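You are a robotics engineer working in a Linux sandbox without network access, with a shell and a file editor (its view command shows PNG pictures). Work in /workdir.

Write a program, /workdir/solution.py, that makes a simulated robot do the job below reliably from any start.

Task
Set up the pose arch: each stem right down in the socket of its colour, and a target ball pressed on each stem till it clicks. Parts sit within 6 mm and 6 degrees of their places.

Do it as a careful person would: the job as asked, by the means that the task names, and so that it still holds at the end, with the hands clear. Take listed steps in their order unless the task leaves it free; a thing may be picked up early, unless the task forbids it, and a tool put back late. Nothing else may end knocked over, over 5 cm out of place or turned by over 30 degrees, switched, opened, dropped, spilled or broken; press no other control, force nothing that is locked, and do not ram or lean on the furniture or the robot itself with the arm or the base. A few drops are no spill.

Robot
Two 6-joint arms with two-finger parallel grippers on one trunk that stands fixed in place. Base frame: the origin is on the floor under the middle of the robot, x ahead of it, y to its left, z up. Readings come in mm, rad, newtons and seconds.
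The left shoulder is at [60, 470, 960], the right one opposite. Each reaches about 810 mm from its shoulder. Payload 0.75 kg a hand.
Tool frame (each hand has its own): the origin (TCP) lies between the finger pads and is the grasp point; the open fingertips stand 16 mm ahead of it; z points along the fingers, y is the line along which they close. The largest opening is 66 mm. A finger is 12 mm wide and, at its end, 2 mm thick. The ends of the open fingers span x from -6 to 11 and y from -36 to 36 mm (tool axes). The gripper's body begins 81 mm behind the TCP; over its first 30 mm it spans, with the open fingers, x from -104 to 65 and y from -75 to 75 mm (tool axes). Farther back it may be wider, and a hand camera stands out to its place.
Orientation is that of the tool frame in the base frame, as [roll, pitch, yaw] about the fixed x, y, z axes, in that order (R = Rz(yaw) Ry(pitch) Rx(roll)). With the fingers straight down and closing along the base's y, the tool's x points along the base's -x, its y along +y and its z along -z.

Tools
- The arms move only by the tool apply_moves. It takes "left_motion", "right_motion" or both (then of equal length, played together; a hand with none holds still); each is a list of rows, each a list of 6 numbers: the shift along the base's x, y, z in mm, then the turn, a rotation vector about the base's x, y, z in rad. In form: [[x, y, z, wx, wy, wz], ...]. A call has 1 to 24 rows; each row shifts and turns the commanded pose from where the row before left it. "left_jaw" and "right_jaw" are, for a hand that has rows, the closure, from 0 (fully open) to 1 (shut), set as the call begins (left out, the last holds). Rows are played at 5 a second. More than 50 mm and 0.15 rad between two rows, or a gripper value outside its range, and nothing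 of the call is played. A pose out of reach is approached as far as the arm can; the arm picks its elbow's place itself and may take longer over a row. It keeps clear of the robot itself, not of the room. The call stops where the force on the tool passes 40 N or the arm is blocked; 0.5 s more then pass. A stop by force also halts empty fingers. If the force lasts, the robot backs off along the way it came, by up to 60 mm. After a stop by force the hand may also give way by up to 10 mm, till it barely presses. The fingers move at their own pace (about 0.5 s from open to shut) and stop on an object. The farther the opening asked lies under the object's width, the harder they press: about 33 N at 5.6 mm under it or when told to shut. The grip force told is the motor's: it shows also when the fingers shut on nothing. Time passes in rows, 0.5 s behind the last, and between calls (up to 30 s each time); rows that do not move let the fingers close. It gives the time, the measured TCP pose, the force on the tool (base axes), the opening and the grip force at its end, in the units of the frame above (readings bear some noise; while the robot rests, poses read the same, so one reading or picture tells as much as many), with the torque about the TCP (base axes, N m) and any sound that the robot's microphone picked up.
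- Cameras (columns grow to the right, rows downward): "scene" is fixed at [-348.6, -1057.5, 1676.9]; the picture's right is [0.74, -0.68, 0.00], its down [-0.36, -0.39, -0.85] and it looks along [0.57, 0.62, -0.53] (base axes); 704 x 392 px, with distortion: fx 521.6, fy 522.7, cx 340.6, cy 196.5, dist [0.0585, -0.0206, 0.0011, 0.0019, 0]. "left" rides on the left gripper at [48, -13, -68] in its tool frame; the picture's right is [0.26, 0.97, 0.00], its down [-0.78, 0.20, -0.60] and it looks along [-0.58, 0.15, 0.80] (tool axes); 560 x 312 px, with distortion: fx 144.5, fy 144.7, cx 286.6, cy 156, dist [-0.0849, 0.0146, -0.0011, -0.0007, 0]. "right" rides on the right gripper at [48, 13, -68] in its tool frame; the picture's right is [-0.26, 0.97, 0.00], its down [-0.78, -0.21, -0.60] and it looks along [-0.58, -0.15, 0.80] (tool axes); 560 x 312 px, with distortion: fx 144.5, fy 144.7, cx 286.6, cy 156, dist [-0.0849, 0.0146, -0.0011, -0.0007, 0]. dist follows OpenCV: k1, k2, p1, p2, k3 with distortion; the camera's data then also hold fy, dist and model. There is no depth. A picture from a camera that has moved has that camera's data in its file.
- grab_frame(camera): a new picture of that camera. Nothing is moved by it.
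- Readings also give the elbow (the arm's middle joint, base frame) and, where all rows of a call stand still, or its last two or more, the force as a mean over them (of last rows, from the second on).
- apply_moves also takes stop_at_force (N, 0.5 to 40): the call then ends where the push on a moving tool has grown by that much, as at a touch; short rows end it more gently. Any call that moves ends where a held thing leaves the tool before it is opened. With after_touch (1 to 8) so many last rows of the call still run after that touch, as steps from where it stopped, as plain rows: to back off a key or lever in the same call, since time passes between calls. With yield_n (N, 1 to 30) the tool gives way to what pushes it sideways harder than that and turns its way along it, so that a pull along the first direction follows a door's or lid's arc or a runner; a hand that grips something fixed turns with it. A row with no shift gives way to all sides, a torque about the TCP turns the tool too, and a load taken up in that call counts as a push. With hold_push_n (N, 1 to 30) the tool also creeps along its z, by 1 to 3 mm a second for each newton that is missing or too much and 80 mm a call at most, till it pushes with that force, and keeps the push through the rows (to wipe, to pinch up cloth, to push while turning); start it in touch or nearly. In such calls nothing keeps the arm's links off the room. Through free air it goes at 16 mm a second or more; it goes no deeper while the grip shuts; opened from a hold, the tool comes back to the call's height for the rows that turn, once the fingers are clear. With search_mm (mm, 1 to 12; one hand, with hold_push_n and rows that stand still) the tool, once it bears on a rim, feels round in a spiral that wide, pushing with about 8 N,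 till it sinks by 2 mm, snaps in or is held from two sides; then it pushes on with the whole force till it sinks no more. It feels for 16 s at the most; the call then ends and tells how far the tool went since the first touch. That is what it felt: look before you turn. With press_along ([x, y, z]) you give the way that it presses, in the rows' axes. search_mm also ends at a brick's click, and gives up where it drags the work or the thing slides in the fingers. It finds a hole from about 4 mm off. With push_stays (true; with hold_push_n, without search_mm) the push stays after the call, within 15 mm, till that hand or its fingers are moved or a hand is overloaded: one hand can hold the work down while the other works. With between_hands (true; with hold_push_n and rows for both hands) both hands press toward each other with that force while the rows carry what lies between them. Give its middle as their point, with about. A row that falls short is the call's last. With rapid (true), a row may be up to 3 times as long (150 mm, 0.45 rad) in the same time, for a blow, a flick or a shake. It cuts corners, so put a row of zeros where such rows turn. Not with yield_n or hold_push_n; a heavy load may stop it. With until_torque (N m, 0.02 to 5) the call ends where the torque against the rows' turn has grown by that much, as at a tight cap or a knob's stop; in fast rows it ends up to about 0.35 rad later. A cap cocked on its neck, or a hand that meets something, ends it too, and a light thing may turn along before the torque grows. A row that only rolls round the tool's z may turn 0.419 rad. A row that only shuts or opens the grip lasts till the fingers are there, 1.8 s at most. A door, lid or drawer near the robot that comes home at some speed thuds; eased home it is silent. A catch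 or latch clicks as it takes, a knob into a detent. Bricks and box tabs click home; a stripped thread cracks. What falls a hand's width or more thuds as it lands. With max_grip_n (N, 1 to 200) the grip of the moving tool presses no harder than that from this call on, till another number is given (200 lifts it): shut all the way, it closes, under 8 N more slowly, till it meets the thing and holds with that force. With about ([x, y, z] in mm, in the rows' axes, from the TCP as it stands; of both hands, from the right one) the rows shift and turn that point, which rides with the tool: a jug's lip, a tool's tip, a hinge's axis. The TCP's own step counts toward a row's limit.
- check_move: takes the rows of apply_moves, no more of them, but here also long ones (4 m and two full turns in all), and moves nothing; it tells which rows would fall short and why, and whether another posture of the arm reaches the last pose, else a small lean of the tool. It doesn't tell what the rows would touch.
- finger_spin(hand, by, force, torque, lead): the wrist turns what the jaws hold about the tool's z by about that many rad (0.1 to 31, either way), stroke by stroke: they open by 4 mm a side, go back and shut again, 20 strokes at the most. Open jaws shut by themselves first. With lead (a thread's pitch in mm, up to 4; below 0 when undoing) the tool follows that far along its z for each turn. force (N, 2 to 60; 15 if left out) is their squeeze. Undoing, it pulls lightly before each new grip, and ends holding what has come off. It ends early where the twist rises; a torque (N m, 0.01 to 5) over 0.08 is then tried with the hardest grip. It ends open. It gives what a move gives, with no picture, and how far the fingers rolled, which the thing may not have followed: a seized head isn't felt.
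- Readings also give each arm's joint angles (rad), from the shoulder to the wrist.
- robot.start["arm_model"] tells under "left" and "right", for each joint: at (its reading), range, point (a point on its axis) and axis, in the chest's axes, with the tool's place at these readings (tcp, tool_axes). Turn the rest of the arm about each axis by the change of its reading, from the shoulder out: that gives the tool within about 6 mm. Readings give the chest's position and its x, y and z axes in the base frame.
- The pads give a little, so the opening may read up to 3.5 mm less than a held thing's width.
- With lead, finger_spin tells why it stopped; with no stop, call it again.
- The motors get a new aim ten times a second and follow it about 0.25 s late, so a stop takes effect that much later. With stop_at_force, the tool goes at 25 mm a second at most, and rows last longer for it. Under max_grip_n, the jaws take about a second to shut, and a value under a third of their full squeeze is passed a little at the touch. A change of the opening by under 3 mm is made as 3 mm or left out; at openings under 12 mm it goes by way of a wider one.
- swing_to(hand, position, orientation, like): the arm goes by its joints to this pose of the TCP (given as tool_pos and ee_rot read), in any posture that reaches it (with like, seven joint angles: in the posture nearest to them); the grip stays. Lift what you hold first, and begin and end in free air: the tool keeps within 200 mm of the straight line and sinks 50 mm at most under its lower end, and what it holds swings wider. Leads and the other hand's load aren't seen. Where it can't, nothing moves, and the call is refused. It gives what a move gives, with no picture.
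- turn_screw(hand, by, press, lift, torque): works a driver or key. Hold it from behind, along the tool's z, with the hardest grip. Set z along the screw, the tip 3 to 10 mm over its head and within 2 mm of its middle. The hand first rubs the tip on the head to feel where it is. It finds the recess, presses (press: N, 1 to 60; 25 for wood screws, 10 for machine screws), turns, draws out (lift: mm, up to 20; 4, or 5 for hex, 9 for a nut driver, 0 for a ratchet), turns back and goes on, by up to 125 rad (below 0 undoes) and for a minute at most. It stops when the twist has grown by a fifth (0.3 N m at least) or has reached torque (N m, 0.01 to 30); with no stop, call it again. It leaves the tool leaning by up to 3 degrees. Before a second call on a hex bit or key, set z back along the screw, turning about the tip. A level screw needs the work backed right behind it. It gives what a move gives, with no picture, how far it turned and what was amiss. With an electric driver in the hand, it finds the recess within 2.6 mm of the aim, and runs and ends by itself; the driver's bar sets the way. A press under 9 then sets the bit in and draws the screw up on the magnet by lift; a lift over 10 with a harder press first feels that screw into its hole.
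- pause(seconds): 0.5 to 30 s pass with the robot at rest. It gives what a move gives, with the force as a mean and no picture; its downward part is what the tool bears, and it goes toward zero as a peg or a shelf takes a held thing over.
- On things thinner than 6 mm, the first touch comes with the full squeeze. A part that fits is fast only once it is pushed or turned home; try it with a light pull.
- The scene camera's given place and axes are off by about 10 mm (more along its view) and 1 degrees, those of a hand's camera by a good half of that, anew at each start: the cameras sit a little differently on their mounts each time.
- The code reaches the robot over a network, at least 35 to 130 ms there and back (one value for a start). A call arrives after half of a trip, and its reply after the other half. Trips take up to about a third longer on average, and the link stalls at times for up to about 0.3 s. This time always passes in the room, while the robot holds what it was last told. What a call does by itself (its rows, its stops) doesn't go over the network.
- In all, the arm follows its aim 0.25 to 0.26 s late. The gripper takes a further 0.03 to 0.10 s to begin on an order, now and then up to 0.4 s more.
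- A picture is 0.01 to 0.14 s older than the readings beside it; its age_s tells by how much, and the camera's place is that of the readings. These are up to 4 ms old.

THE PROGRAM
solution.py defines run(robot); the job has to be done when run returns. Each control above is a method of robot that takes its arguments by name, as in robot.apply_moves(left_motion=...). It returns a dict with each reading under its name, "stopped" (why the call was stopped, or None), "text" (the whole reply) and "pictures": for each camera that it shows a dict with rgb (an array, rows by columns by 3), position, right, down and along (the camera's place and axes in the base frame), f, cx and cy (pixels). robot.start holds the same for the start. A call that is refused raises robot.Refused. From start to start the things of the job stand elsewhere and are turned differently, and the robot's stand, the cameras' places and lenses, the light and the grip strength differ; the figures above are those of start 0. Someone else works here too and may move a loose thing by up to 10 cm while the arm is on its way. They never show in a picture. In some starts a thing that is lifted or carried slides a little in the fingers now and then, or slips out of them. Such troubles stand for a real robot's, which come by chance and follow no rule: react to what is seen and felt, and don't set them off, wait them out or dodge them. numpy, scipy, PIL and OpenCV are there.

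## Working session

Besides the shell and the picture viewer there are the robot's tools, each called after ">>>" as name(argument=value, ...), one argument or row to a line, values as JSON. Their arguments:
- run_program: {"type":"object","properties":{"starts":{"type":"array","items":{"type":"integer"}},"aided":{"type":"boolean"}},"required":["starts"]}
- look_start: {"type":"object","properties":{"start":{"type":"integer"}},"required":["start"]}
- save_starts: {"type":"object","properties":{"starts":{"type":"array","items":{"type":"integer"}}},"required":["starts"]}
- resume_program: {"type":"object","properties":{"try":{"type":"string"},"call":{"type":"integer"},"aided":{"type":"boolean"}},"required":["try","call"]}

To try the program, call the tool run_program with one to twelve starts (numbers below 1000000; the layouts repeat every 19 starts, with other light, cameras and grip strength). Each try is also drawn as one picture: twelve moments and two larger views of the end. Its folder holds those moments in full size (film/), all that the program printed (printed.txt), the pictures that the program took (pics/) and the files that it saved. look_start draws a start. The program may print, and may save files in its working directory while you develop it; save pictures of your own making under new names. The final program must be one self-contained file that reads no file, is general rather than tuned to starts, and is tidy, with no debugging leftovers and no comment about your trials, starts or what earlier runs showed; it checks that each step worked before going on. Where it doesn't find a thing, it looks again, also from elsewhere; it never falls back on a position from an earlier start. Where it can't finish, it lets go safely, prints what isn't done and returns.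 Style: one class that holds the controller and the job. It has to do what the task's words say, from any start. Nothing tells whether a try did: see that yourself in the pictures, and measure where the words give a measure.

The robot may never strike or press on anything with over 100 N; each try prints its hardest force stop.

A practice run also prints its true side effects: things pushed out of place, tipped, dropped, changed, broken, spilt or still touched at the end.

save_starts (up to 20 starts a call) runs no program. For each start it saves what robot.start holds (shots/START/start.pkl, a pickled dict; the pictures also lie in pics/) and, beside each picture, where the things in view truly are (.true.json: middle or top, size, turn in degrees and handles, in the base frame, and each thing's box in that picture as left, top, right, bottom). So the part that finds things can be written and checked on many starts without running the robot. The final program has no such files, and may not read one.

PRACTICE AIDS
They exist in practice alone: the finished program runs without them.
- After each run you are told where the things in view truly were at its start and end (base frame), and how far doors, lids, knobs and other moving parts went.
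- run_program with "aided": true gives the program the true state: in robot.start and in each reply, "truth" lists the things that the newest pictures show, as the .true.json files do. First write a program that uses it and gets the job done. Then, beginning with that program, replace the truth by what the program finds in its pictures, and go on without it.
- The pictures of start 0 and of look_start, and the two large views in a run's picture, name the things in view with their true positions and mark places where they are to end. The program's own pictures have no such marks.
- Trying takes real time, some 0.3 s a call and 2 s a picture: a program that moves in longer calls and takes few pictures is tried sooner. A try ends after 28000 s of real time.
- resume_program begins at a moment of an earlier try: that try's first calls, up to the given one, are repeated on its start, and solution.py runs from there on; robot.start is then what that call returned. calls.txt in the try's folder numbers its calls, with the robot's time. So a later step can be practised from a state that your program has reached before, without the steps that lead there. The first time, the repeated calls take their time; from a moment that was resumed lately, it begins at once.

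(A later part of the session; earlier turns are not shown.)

>>> run_program(
  starts=[0,13,5],
  aided=true,
)

```text
start 0: the program ran to its end; ended at 1247 s after 904 calls; force stops 0; side effects: none; picture: runs/019_start0/film.png
truly, at the start (base frame, mm): red stem middle [420.0, 225.0, 788.0], turned -90.0 degrees; yellow stem middle [420.0, 360.0, 798.0], turned -90.0 degrees; green stem middle [420.0, 180.0, 808.0], turned -90.0 degrees; blue stem middle [420.0, 270.0, 798.0], turned -90.0 degrees; purple stem middle [420.0, 315.0, 788.0], turned -90.0 degrees; target ball middle [426.0, -65.0, 753.0], turned 165.0 degrees; target ball middle [525.0, -237.0, 752.0], turned -175.0 degrees; target ball middle [536.0, -266.0, 753.0], turned 131.0 degrees; target ball middle [595.0, -309.0, 753.0], turned 128.0 degrees; target ball middle [612.0, -478.0, 753.0], turned 84.0 degrees
truly, at the end (base frame, mm): red stem middle [559.0, 131.0, 799.0], turned -90.0 degrees; yellow stem middle [542.0, 62.0, 842.0], turned -90.0 degrees; green stem middle [560.0, -20.0, 868.0], turned -90.0 degrees; blue stem middle [542.0, -102.0, 842.0], turned -6.0 degrees; purple stem middle [560.0, -171.0, 799.0], turned 0.0 degrees; target ball middle [521.0, 82.0, 897.0], turned -129.0 degrees; target ball middle [560.0, -20.0, 940.0], turned 144.0 degrees; target ball middle [521.0, -122.0, 897.0], turned 44.0 degrees; target ball middle [561.0, -203.0, 840.0], turned 171.0 degrees; target ball middle [558.0, 163.0, 840.0], turned 94.0 degrees
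63.] [ 1.77 -3.63  2.54 -0.27 -0.78 -1.08]
  stem [53. 52.] [67. 84.] [ 1.62 -3.76  2.63  0.62 -0.8  -1.51]
  grip 0.68 [ 0.09  0.    0.07  0.06  0.15 -0.3 ] | 0.78 [ 0.82 -0.19  1.05 -0.68  8.95  2.83] 
   push 2 [-3.01  3.09  2.62] 6.9
   push 2 [0.08 1.41 1.89] 10.3
   push 6 [-0.08  1.71  1.31] 11.9
   push 10 [0.02 2.85 0.58] 16.9
   #754 text: heard: snap
   push 14 [-0.71  2.57 -0.48] 19.2
  HOME 0 [-0.71  2.57 -0.48] 1.4380238475662213 754
take ball right [   3.      0.      6.5    -0.   -105.01   -0.  ] [ 0.01  0.81  1.34 -0.12  0.79  1.68] 756
  change [ 0.43 -0.56 -1.18 -0.02  0.79  0.07]
  width 25.8 33.6
  grip 0.33 [ 0.01 -0.02  0.07  0.04  0.04 -0.14] | 0.70 [ -1.64   0.03   1.39   2.84 -18.51 -10.39] SLID
lay ball right 0.5 [-215.  -35.    0.   -0.    0.  -30.] 0.3 0.3 769
  grip 0.58 [-0.08  0.02  0.01 -0.02 -0.1   0.01] | 0.61 [-0.07  0.01  0.07 -2.52 -0.62  3.6 ] 
  examined [-212.72  -40.71   15.39] tilt 70.0 yaw -35.0 3 26.1
take ball left [   3.      0.      6.5    -0.   -130.01   -0.  ] [-1.13  0.91  1.19  0.21  0.72  2.47] 783
  change [ 0.96 -0.49 -0.47 -0.06 -0.45  0.07]
  width 25.8 32.4
  grip 0.38 [ 0.06  0.06  0.22 -0.11 -0.09  0.13] | 0.88 [-1.49  0.09  2.87 -0.65  3.51  0.8 ] SLID
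  grip 0.82 [-0.    0.05 -0.08  0.03  0.02 -0.02] | 0.89 [ 1.1  -0.18 -1.02 -0.84 -8.03  1.35] 
  stem [20.  8.] [24. 12.] [ 1.6  -1.1  -1.01  0.08 -0.03  0.45]
  stem [43. 14.] [50. 29.] [ 1.07 -0.21  0.12  1.12  0.64  1.22]
  stem [69. 25.] [86. 43.] [0.8  1.05 0.59 0.12 0.66 1.9 ]
  stem [101.  39.] [125.  65.] [ 0.68  1.08  0.45 -0.29  0.33  1.62]
  grip 0.86 [ 0.05  0.01 -0.07  0.16  0.02 -0.17] | 0.66 [ 0.78 -0.17 -0.84 -1.64 -0.87  2.26] 
   push 2 [ 3.61 -0.9   9.98] 11.3
   push 2 [2.01 0.06 9.64] 11.4
   push 2 [ 3.17 -0.04  9.76] 11.6
   push 2 [ 3.9  -0.07  9.53] 13.3
   push 2 [ 3.84 -0.03  9.74] 10.5
   push 2 [3.09 0.17 9.6 ] 10.9
   push 2 [ 2.22 -1.07  9.91] 11.0
   push 2 [ 2.07 -1.15  9.81] 10.3
   push 2 [ 3.19 -0.45  9.66] 10.2
   push 2 [ 4.36 -1.29  9.66] 12.2
   push 2 [2.38 1.54 9.58] 12.3
   push 2 [ 4.4  -0.15  9.6 ] 11.8
   push 2 [ 1.61 -2.3   2.81] 4.6
   push 2 [ 2.64 -0.74  2.39] 6.7
   push 6 [ 3.02 -1.03  2.07] 9.1
   push 10 [ 3.16 -2.13  1.45] 15.4
   #899 text: heard: snap
   push 14 [ 3.07 -1.7   0.56] 18.4
  HOME 12 [ 2.82 -1.7   0.56] -2.675234571121677 899
[('green', 'seated'), ('red', 'seated'), ('blue', 'seated'), ('purple', 'seated'), ('yellow', 'seated')] {'red', 'yellow', 'blue', 'purple', 'green'} 904

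start 13: the program ran to its end; ended at 846 s after 555 calls; force stops 0; side effects: none; picture: runs/019_start13/film.png
truly, at the start (base frame, mm): red stem middle [420.0, 275.0, 788.0], turned -90.0 degrees; yellow stem middle [420.0, 410.0, 798.0], turned -90.0 degrees; green stem middle [420.0, 230.0, 808.0], turned -90.0 degrees; blue stem middle [420.0, 320.0, 798.0], turned -90.0 degrees; purple stem middle [420.0, 365.0, 788.0], turned -90.0 degrees; target ball middle [472.0, -63.0, 753.0], turned -104.0 degrees; target ball middle [335.0, -58.0, 753.0], turned -52.0 degrees; target ball middle [338.0, -247.0, 753.0], turned -142.0 degrees; target ball middle [435.0, -312.0, 759.0], turned 85.0 degrees; target ball middle [613.0, -298.0, 753.0], turned -67.0 degrees
truly, at the end (base frame, mm): red stem middle [560.0, 181.0, 799.0], turned 180.0 degrees; yellow stem middle [542.0, 112.0, 842.0], turned -91.0 degrees; green stem middle [560.0, 30.0, 868.0], turned -90.0 degrees; blue stem middle [542.0, -52.0, 842.0], turned -6.0 degrees; purple stem middle [561.0, -121.0, 799.0], turned 1.0 degrees; target ball middle [560.0, 30.0, 940.0], turned -103.0 degrees; target ball middle [521.0, -72.0, 897.0], turned -77.0 degrees; target ball middle [521.0, 132.0, 897.0], turned -139.0 degrees; target ball middle [562.0, -153.0, 840.0], turned -158.0 degrees; target ball middle [561.0, 213.0, 840.0], turned 137.0 degrees
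1.49 9.61] 11.4
   push 2 [1.46 3.38 9.64] 11.3
lay ball right 0.5 [-215.  -35.    0.   -0.   -0.  -30.] 0.3 0.3 444
  grip 0.83 [ 0.08  0.08  0.03 -0.07  0.05  0.31] | 0.74 [ 0.36 -0.13  0.13 -0.89  8.64  3.26] 
  examined [-212.74  -38.36   15.31] tilt 71.0 yaw -27.0 3 25.1
take ball right [   3.      0.      6.5    -0.   -105.01   -0.  ] [0.34 0.64 1.68 0.09 1.05 1.96] 467
  change [ 0.02 -0.05 -0.7   0.16 -0.27 -0.61]
  width 25.8 26.4
  grip 0.66 [-0.02  0.22  0.12 -0.07  0.02  0.45] | 0.54 [ 0.53 -0.23  2.04 -0.86  8.25  3.23] 
  grip 0.82 [ 0.02 -0.05  0.1  -0.07  0.04  0.27] | 0.83 [ 0.04 -0.15  0.41 -0.39  1.16  1.43] 
  stem [ 8. 11.] [10. 14.] [ 0.64 -2.13  0.28  0.46 -0.44 -0.18]
  stem [21. 25.] [24. 31.] [ 1.36 -2.15 -0.02  1.23 -0.91 -1.25]
  stem [38. 42.] [54. 54.] [ 0.92 -2.06  0.53  1.59 -0.68  0.67]
  stem [49. 49.] [72. 70.] [ 0.9  -2.08  0.41  1.59 -1.33  0.9 ]
  grip 0.81 [-0.04 -0.13  0.18  0.    0.11 -0.03] | 0.83 [-0.16 -0.19  0.58 -0.18  1.06  0.64] 
   push 2 [2.64 2.67 8.88] 11.6
   push 2 [2.5  4.74 8.92] 12.0
   push 2 [1.9  2.99 8.95] 11.2
   push 2 [-1.71  1.95  2.04] 6.5
   push 2 [1.83 0.58 1.26] 12.1
   push 6 [1.34 0.01 0.92] 9.9
   push 10 [0.67 1.98 0.61] 12.4
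   #512 text: heard: snap
   push 14 [ 0.44  1.96 -0.2 ] 20.7
  HOME 3 [ 0.44  1.96 -0.2 ] -0.14016576483634713 512
take ball left [   3.      0.      6.5    -0.   -118.01   -0.  ] [-1.09  0.87  1.22  0.15  0.91  2.45] 514
  change [ 1.47  0.15  0.07  0.2  -0.94 -0.38]
  width 25.8 25.9
  grip 0.52 [-0.27 -0.02 -0.   -0.07  0.02  0.13] | 0.69 [-1.14  0.22  2.69 -1.35 -6.24  2.53] 
  grip 0.76 [-0.01 -0.01 -0.01 -0.04  0.02  0.09] | 0.80 [-0.77  0.12  3.13 -0.76  2.45  1.4 ] 
  stem [17. 12.] [19. 13.] [ 1.04  1.33  0.13 -0.43 -0.03 -1.96]
  stem [43. 25.] [46. 31.] [ 1.05  1.38  0.45 -0.94 -0.31 -2.26]
  stem [66. 35.] [79. 51.] [ 0.08  2.02  0.95 -1.18 -0.42 -3.08]
  stem [106.  52.] [124.  70.] [-0.01  2.12  1.06 -1.29 -0.91 -2.48]
  grip 0.67 [-0.02  0.05  0.08 -0.03  0.01  0.08] | 0.92 [-0.15  0.23  2.5   0.21  7.13 -0.48] 
   push 2 [ 2.8  -1.66  9.45] 9.8
   push 2 [-0.04 -3.34  2.66] 6.4
   push 2 [ 1.43 -1.36  2.35] 7.5
   push 6 [ 1.8  -1.16  1.72] 10.5
   push 10 [ 2.48 -1.82  0.94] 15.8
   #550 text: heard: snap
   push 14 [ 2.37 -2.21 -0.27] 17.8
  HOME 1 [ 2.37 -2.21 -0.27] -2.0750809423552936 550
[('green', 'seated'), ('red', 'seated'), ('blue', 'seated'), ('purple', 'seated'), ('yellow', 'seated')] {'yellow', 'purple', 'red', 'green', 'blue'} 555

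start 5: the program ran to its end; ended at 2304 s after 1693 calls; force stops 0; side effects: none; picture: runs/019_start5/film.png
truly, at the start (base frame, mm): red stem middle [370.0, 275.0, 788.0], turned -90.0 degrees; yellow stem middle [370.0, 410.0, 798.0], turned -90.0 degrees; green stem middle [370.0, 230.0, 808.0], turned -90.0 degrees; blue stem middle [370.0, 320.0, 798.0], turned -90.0 degrees; purple stem middle [370.0, 365.0, 788.0], turned -90.0 degrees; target ball middle [284.0, -63.0, 753.0], turned 162.0 degrees; target ball middle [450.0, -240.0, 753.0], turned 123.0 degrees; target ball middle [370.0, -250.0, 765.0], turned 90.0 degrees; target ball middle [290.0, -210.0, 753.0], turned 88.0 degrees; target ball middle [262.0, -263.0, 752.0], turned 94.0 degrees
truly, at the end (base frame, mm): red stem middle [510.0, 181.0, 799.0], turned 90.0 degrees; yellow stem middle [492.0, 112.0, 842.0], turned -91.0 degrees; green stem middle [510.0, 30.0, 868.0], turned -90.0 degrees; blue stem middle [334.0, 66.0, 746.0], turned 30.0 degrees; purple stem middle [511.0, -121.0, 799.0], turned 1.0 degrees; target ball middle [510.0, 30.0, 940.0], turned -167.0 degrees; target ball middle [471.0, 132.0, 897.0], turned 98.0 degrees; target ball middle [511.0, 213.0, 840.0], turned -46.0 degrees; target ball middle [290.0, -210.0, 753.0], turned 88.0 degrees; target ball middle [262.0, -263.0, 752.0], turned 94.0 degrees
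-1.15  0.98  1.    0.18  1.06  1.98] 1537
  change [ 0.16 -0.91 -1.02  0.19 -0.85 -0.35]
  width 25.8 26.1
  grip 0.69 [-0.13  0.05  0.04 -0.05 -0.05  0.08] | 0.66 [-1.04  0.01  4.87 -1.45  0.2   2.74] 
  grip 0.65 [ 0.05  0.03  0.12 -0.05  0.04  0.09] | 0.80 [-0.38 -0.06  1.3  -0.26  6.03  0.46] 
  stem [17. 10.] [19. 12.] [ 0.06 -0.62  0.5   0.81  0.81  1.09]
  stem [28. 20.] [33. 25.] [ 1.24 -0.15 -0.29  0.9   1.02 -0.26]
  stem [51. 30.] [65. 44.] [-0.72 -0.52  0.9   0.66  0.94  1.41]
  stem [84. 38.] [104.  61.] [-0.44 -0.37  0.74  0.88  0.48  1.56]
  grip 0.54 [ 0.02  0.09  0.2  -0.18  0.09  0.31] | 0.76 [-0.78  0.06  1.59 -0.32  5.    0.57] SLID
   push 2 [3.19 0.87 9.7 ] 11.7
   push 2 [ 2.46 -0.03  9.67] 11.7
   push 2 [ 2.81 -0.93  9.63] 12.3
   push 2 [ 3.47 -0.52  9.52] 13.8
   push 2 [ 3.09 -0.65  9.59] 11.9
   push 2 [1.9  0.23 9.55] 10.2
   push 2 [2.42 0.52 9.48] 11.2
   push 2 [0.73 0.45 9.25] 10.6
   push 2 [ 2.24 -0.57  9.52] 13.2
   push 2 [0.02 0.83 9.62] 11.7
   push 2 [ 1.83 -0.05  9.42] 13.0
   push 2 [ 2.73 -0.    9.56] 11.1
   push 2 [ 1.64 -0.25  9.55] 11.2
   push 2 [1.52 0.08 9.32] 12.1
lay ball left 0.5 [-175.  -70.    0.    0.    0.    0.] 0.3 0.3 1630
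  grip 0.90 [-0.04 -0.13 -0.02  0.17 -0.06 -0.33] | 0.92 [ 0.48 -0.1  -0.28  0.07 -4.97  0.02] 
  examined [-172.48  -70.41   12.71] tilt 74.0 yaw -0.0 3 5.1
take ball left [   3.      0.      9.     -0.   -105.01   -0.  ] [-1.05  0.89  1.19 -0.16  0.82  2.18] 1650
  change [-0.57 -0.11 -0.39  0.08 -0.42 -0.28]
  width 25.8 26.4
  grip 0.87 [-0.19  0.2  -0.1   0.01  0.13 -0.14] | 0.81 [-0.52  0.07  0.41 -0.22  1.36  0.8 ] 
  grip 0.75 [-0.04  0.18 -0.08 -0.1   0.07  0.35] | 0.82 [ 0.54 -0.01 -1.09  0.58  6.94 -2.13] 
  stem [10.  9.] [10. 11.] [-1.75  1.67  0.38  0.15 -0.11  0.17]
  stem [16. 21.] [21. 28.] [-1.74  0.27  1.17  0.36 -0.35  1.3 ]
  stem [53. 31.] [59. 45.] [-1.8   0.8   1.    0.31 -0.34  0.62]
  stem [84. 41.] [98. 62.] [-1.9   1.    1.    0.83  0.04  0.09]
  grip 0.81 [-0.08  0.11 -0.02 -0.08  0.17  0.3 ] | 0.81 [ 0.6  -0.15 -0.95  0.54  6.41 -2.18] 
   push 2 [ 2.81 -2.04  9.51] 14.3
   push 2 [-0.51 -0.66  2.79] 6.4
   push 2 [ 1.75 -0.62  1.71] 10.5
   push 2 [2.12 0.36 1.58] 7.6
   push 6 [1.36 0.52 0.96] 11.0
   #1687 text: heard: snap
   push 10 [-0.27 -0.41 -0.13] 15.4
  HOME 1 [-0.27 -0.41 -0.13] 0.3276750732664371 1687
[('green', 'seated'), ('red', 'seated'), ('blue', 'loose'), ('purple', 'seated'), ('yellow', 'seated')] {'red', 'green', 'yellow'} 1693
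```

```bash
cd /workdir; ls; wc -l src/*.py; cat mk.sh; cat src/a_geo.py
```

```text
dev
mk.sh
pics
runs
shots
solution.py
src
start0
v
  261 src/a_geo.py
   97 src/b2_ball.py
  245 src/b_vis.py
  406 src/c_arm.py
   59 src/d_parts.py
  132 src/e_find.py
   92 src/e_plan.py
  245 src/e_work.py
    9 src/z_dev.py
   15 src/z_t1.py
   37 src/z_t2.py
   15 src/z_t3.py
   21 src/z_t4.py
   25 src/z_t5.py
   32 src/z_t6.py
   22 src/z_t7.py
 1713 total
#!/bin/bash
cd /workdir/src; cat a_geo.py b_vis.py $(ls b2_*.py 2>/dev/null) d_parts.py c_arm.py $(ls e_*.py 2>/dev/null) $1 > /workdir/solution.py; python -c "import ast;ast.parse(open('/workdir/solution.py').read())"
"""Sets up the pose arch: five stems into their sockets, then a target ball onto each stem.

Everything is found by fitting the known shapes of the parts to the pictures of the hand
cameras. The same pictures calibrate the arms. A part that no single hand can both fetch and
fit is laid on the table in between and taken up again.

Lengths are in mm. A pose is a 4 x 4 matrix; a step is a shift and a rotation vector.
"""
from contextlib import suppress
from itertools import product
from types import SimpleNamespace as Record

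import cv2
import numpy as np
from numpy.linalg import inv, norm
from scipy.ndimage import gaussian_filter, gaussian_filter1d, maximum_filter
from scipy.optimize import least_squares
from scipy.spatial import ConvexHull, cKDTree
from scipy.spatial.transform import Rotation

# The robot.
SIDES = {"left": 1, "right": -1}
SHOULDER = np.array([60.0, 470.0, 960.0])
UPPER_ARM, ELBOW_BEND, FOREARM, HAND = 305.94, 0.1974, 300.0, 199.8
JOINT_MIN = np.array([-3.054, -1.815, 0.035, -3.054, -1.833, -3.054])
JOINT_MAX = np.array([3.054, 1.222, 3.107, 3.054, 2.199, 3.054])
JOINT_SAG = np.array([0, 3.1, 3.1, 3.0, 3.0, 0]) * 1e-3  # rad for each N m of weight
JOINT_PLAY = np.array([5.0, 6.5, 8.0, 2.5, 3.0, 2.5]) * 1e-3  # rad, lost to friction
JOINT_PLAY_LOADED = np.array([0, 1.0, 0, 0, 0, 0]) * 1e-3  # and this for each N m
JOINT_STIFFNESS = np.array([43, 265, 227, 65, 140, 25])  # N m for each rad
JOINT_LEVER = np.array([550, 550, 400, 150, 200, 60])  # mm at the tool for each rad
WIDEST = 66.0
FINGERTIP = 15.25
PAD_X = 3.0

# The parts.
TABLE = 740.0
HUES = {"red": 0, "yellow": 47, "green": 137, "blue": 216, "purple": 280}
STEM_LENGTH = {"green": 124, "red": 84, "blue": 104, "purple": 84, "yellow": 104}  # in rack order
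SOCKET_TILT = {"red": (-36, 0), "yellow": (-18, -18), "green": (0, 0), "blue": (18, -18), "purple": (36, 0)}
STEM_WIDTH, PIN_LENGTH, PIN_RADIUS, SOCKET_DEPTH = 11.9, 9.3, 3.0, 28.5
BALL_RADIUS, COLLAR_RADIUS, COLLAR_END = 14.0, 8.0, 24.0
BALL_TILT = 75.0  # degrees off upright, when it lies on sphere and collar
PLATE_TOP = np.array([(-24, -132, 6), (24, -132, 6), (24, 132, 6), (-24, 132, 6)], float)  # of the balls' peg plate
LEAFLET_FACE = np.array([(0, -210, 0), (135, -210, 265), (135, 210, 265), (0, 210, 0)], float)


class Setback(Exception):
    """A step did not work out; it may be tried again."""


# ---------------------------------------------------------------------------------- poses

def shift(x=0.0, y=0.0, z=0.0):
    pose = np.eye(4)
    pose[:3, 3] = x, y, z
    return pose


def turn(axis, degrees):
    i, j = {"x": (1, 2), "y": (2, 0), "z": (0, 1)}[axis]
    cos, sin = np.cos(np.radians(degrees)), np.sin(np.radians(degrees))
    poses = np.tile(np.eye(4), np.shape(degrees) + (1, 1))
    poses[..., i, i], poses[..., i, j], poses[..., j, i], poses[..., j, j] = cos, -sin, sin, cos
    return poses


def from_step(steps):
    steps = np.asarray(steps, float)
    poses = np.zeros(steps.shape[:-1] + (4, 4))
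    poses[..., :3, :3] = Rotation.from_rotvec(steps[..., 3:]).as_matrix()
    poses[..., :3, 3], poses[..., 3, 3] = steps[..., :3], 1
    return poses


def to_step(poses):
    return np.concatenate([poses[..., :3, 3], Rotation.from_matrix(poses[..., :3, :3]).as_rotvec()], -1)


def carry(pose, points):
    return np.asarray(points, float) @ np.swapaxes(pose[..., :3, :3], -1, -2) + (
        pose[:3, 3] if pose.ndim == 2 else pose[..., None, :3, 3])


def unit(vectors):
    return vectors / (norm(vectors, axis=-1, keepdims=True) + 1e-12)


def angle(a, b):
    return np.degrees(np.arccos(np.clip(np.sum(unit(a) * unit(b), -1), -1, 1)))


def pointing(place, axis):
    """A pose at a place whose z goes along an axis."""
    return from_step(np.r_[place, unit(np.cross(UP, axis) + (1e-9, 0, 0)) * np.radians(angle(UP, axis))])


def spread(mm, degrees):
    """The uncertainty of a pose, as a step."""
    return np.r_[np.broadcast_to(mm, 3), np.radians(np.broadcast_to(degrees, 3))]


DOWN, UP = turn("y", 180), np.array([0.0, 0.0, 1.0])


# ----------------------------------------------------------------------------- kinematics

def links(hand, q):
    """The arm at joint angles q: its joints' places and axes, and the pose of the tool."""
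    a, bend = np.degrees(np.moveaxis(q, -1, 0)), np.degrees(ELBOW_BEND)
    base = shift(*SHOULDER * (1, SIDES[hand], 1)) @ turn("z", a[0])
    elbow = base @ turn("y", a[1] + bend) @ shift(z=UPPER_ARM)
    wrist = elbow @ turn("y", a[2] - bend) @ shift(z=FOREARM) @ turn("z", a[3])
    tool = wrist @ turn("y", a[4]) @ turn("z", a[5]) @ shift(z=HAND)
    joints = ((base, 2), (base, 1), (elbow, 1), (wrist, 2), (wrist, 1), (tool, 2))
    return Record(tool=tool, points=np.stack([frame[..., :3, 3] for frame, _ in joints], -2),
                  axes=np.stack([frame[..., :3, axis] for frame, axis in joints], -2))


def postures(hand, poses):
    """The two sets of joint angles (wrist bent either way) for each pose; NaN if out of reach."""
    wrist = poses[..., :3, 3] - HAND * poses[..., :3, 2] - SHOULDER * (1, SIDES[hand], 1)
    span = norm(wrist, axis=-1)
    swing = np.arctan2(wrist[..., 1], wrist[..., 0])
    with np.errstate(invalid="ignore"):
        bend = np.arccos((span ** 2 - UPPER_ARM ** 2 - FOREARM ** 2) / (2 * UPPER_ARM * FOREARM))
    lean = np.arccos(wrist[..., 2] / span) - np.arctan2(FOREARM * np.sin(bend), UPPER_ARM + FOREARM * np.cos(bend))
    cs, ss, cp, sp = np.cos(swing), np.sin(swing), np.cos(lean + bend), np.sin(lean + bend)
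    forearm = np.stack([cs * cp, ss * cp, -sp, -ss, cs, 0 * cs, cs * sp, ss * sp, cp], -1)
    m = forearm.reshape(span.shape + (3, 3)) @ poses[..., :3, :3]
    return np.stack([np.stack([swing, lean - ELBOW_BEND, bend + ELBOW_BEND,
                               np.arctan2(way * m[..., 1, 2], way * m[..., 0, 2]),
                               way * np.arccos(np.clip(m[..., 2, 2], -1, 1)),
                               np.arctan2(way * m[..., 2, 1], -way * m[..., 2, 0])], -1) for way in (1, -1)], -2)


def nearest_posture(hand, pose, near):
    both = postures(hand, pose)
    return both[np.argmin(np.abs(both - near).sum(1))]


def ease(q):
    """How far (rad) a posture is from the joint limits, the stretched arm and the straight wrist."""
    limits = np.minimum(q - JOINT_MIN, JOINT_MAX - q).min(-1) - 0.04
    return np.nan_to_num(np.minimum(limits, np.minimum(q[..., 2] - 0.45, np.abs(q[..., 4]) - 0.2)), nan=-1)


def weight(hand, q):
    """The torque (N m) of the arm's own weight on each joint, for each of several postures."""
    arm = links(hand, q)
    masses = ((0.8, arm.points[:, 1:3].mean(1, keepdims=True), 1), (0.75, arm.points[:, 2:4].mean(1, keepdims=True), 2),
              (0.8, carry(arm.tool, [[-8, 0, -115]]), 5))
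    return sum(kg * 9.81e-3 * (np.cross(centre - arm.points, [0, 0, -1]) * arm.axes).sum(2) * (np.arange(6) <= last)
               for kg, centre, last in masses)


# --------------------------------------------------------------------------------- shapes

def lattice(xs, ys, zs):
    """The points of a grid, indexed by x, y and z."""
    return np.stack(np.meshgrid(xs, ys, zs, indexing="ij"), -1).astype(float)


def box(x, y, z):
    """The corners of a box; each argument is a (from, to) pair or a centred size."""
    return np.array(list(product(*[(-s / 2, s / 2) if np.isscalar(s) else s for s in (x, y, z)])), float)


def cylinder(radius, low, high):
    around = np.arange(24) * np.pi / 12
    return np.array([(radius * np.cos(a), radius * np.sin(a), z) for a in around for z in (low, high)])


def sphere(radius, count):
    z, around = (np.arange(count) + 0.5) * 2 / count - 1, np.arange(count) * np.pi * (3 - 5 ** 0.5)
    return radius * np.c_[np.sqrt(1 - z * z) * np.cos(around), np.sqrt(1 - z * z) * np.sin(around), z]


WAYS = sphere(1, 1500)


def solid(corners, look=None):
    """A convex body. Its look is a colour, 'dark', 'plain', or None if its edges are not to be used."""
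    hull = ConvexHull(corners)
    face, corner = np.nonzero(hull.neighbors > np.arange(len(hull.neighbors))[:, None])
    normals = np.stack([hull.equations[face, :3], hull.equations[hull.neighbors[face, corner], :3]], 1)
    ends = corners[np.stack([hull.simplices[face, (corner + k) % 3] for k in (1, 2)], 1)]
    real = normals.prod(1).sum(1) < 0.99999
    centre = corners.mean(0)
    return Record(look=look, corners=corners, ends=ends[real], normals=normals[real], centre=centre,
                  radius=norm(corners - centre, axis=1).max(), planes=np.unique(hull.equations.round(5), axis=0))


def socket_mouth(colour):
    """The pose of a socket's mouth on the arch, whose origin is on the table under its middle."""
    across, lean = SOCKET_TILT[colour]
    return shift(z=-148.2) @ turn("x", across) @ shift(z=210) @ turn("y", lean) @ shift(z=31.5)


def arch_solids():
    arc = np.linspace(-1, 1, 33) * np.arccos(158 / 209.9)
    body = np.array([(x, 209.9 * np.sin(a), 209.9 * np.cos(a) - 148.7) for x in (-25.9, 25.9) for a in arc])
    return [solid(box(118.5, 347.8, (0, 9.4)), "plain"), solid(body, "plain")] + [
        solid(carry(socket_mouth(colour), box(24.4, 24.4, (-44, 0))), colour) for colour in HUES]


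def rack_cup(colour):
    """The pose of a stem's foot in the rack."""
    return shift(0, 45 * (list(STEM_LENGTH).index(colour) - 2), 6)


def rack_solids():
    return [solid(box(49.4, 249.4, (0, 6)), "plain")] + [
        solid(carry(rack_cup(colour), box(21.5, 21.5, (0, 19.8))), "plain") for colour in HUES]


def stem_solids(colour):
    """A stem has its origin in its foot and its z toward the pin."""
    shoulder = STEM_LENGTH[colour] - PIN_LENGTH
    return [solid(box(STEM_WIDTH, STEM_WIDTH, (0, shoulder)), colour),
            solid(cylinder(PIN_RADIUS, shoulder - 1, STEM_LENGTH[colour]), "plain")]


def ball_solids():
    """A ball has its origin in the sphere's middle and its collar toward -z."""
    return [solid(sphere(BALL_RADIUS, 400), "plain"), solid(cylinder(COLLAR_RADIUS, -COLLAR_END, -8), "plain")]


def finger_section(z, width, side, margin=0.0):
    """The corners of a finger's cross-section at z, in the tool's frame."""
    levels = (-81, -30, FINGERTIP)
    x_low, x_high, inner, outer = (np.interp(z, levels, values) for values in (
        (-24, -17.6, -1.7), (24, 17.4, 8.25), (4.4, 4.4, 0), (44, 21.5, 1.9)))
    return box((x_low - margin, x_high + margin), side * (width / 2 + np.array([inner - margin, outer + margin])), (z,))


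def finger_solids(width):
    """The fingers' front parts, whose shape is exact, and a generous hull of the rest."""
    return [solid(np.vstack([finger_section(z, width, side, margin) for z, margin in sections]), look)
            for side in (1, -1)
            for sections, look in ((((FINGERTIP, 0), (-24, 0)), "dark"), (((-21, 1), (-45, 5), (-81, 5)), None))]


def hand_points(width):
    """Points on the hand, each with the room that it needs."""
    fingers = np.vstack([finger_section(z, width, side) for side in (1, -1) for z in np.linspace(FINGERTIP, -81, 14)])
    body = np.array(list(product(np.linspace(-35, 35, 5), np.linspace(-75, 75, 9), (-81, -111))) +
                    list(product(np.linspace(-104, 65, 11), (-28, 0, 28), (-81, -110, -140))) +
                    list(product((40, 62), (-30, -10, 10, 30), (-62,))), float)
    points = np.vstack([fingers, body])
    return points, np.interp(points[:, 2], (-81, 5, FINGERTIP), (8, 1, 0))


def distances(points, body, reach):
    """How far points lie outside a solid; right where this is under reach, else too little."""
    far = norm(points - body.centre, axis=1) - body.radius
    close = far < reach
    if len(body.planes) < 100 and close.any():
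        far[close] = (points[close] @ body.planes[:, :3].T + body.planes[:, 3]).max(1)
    return far
```

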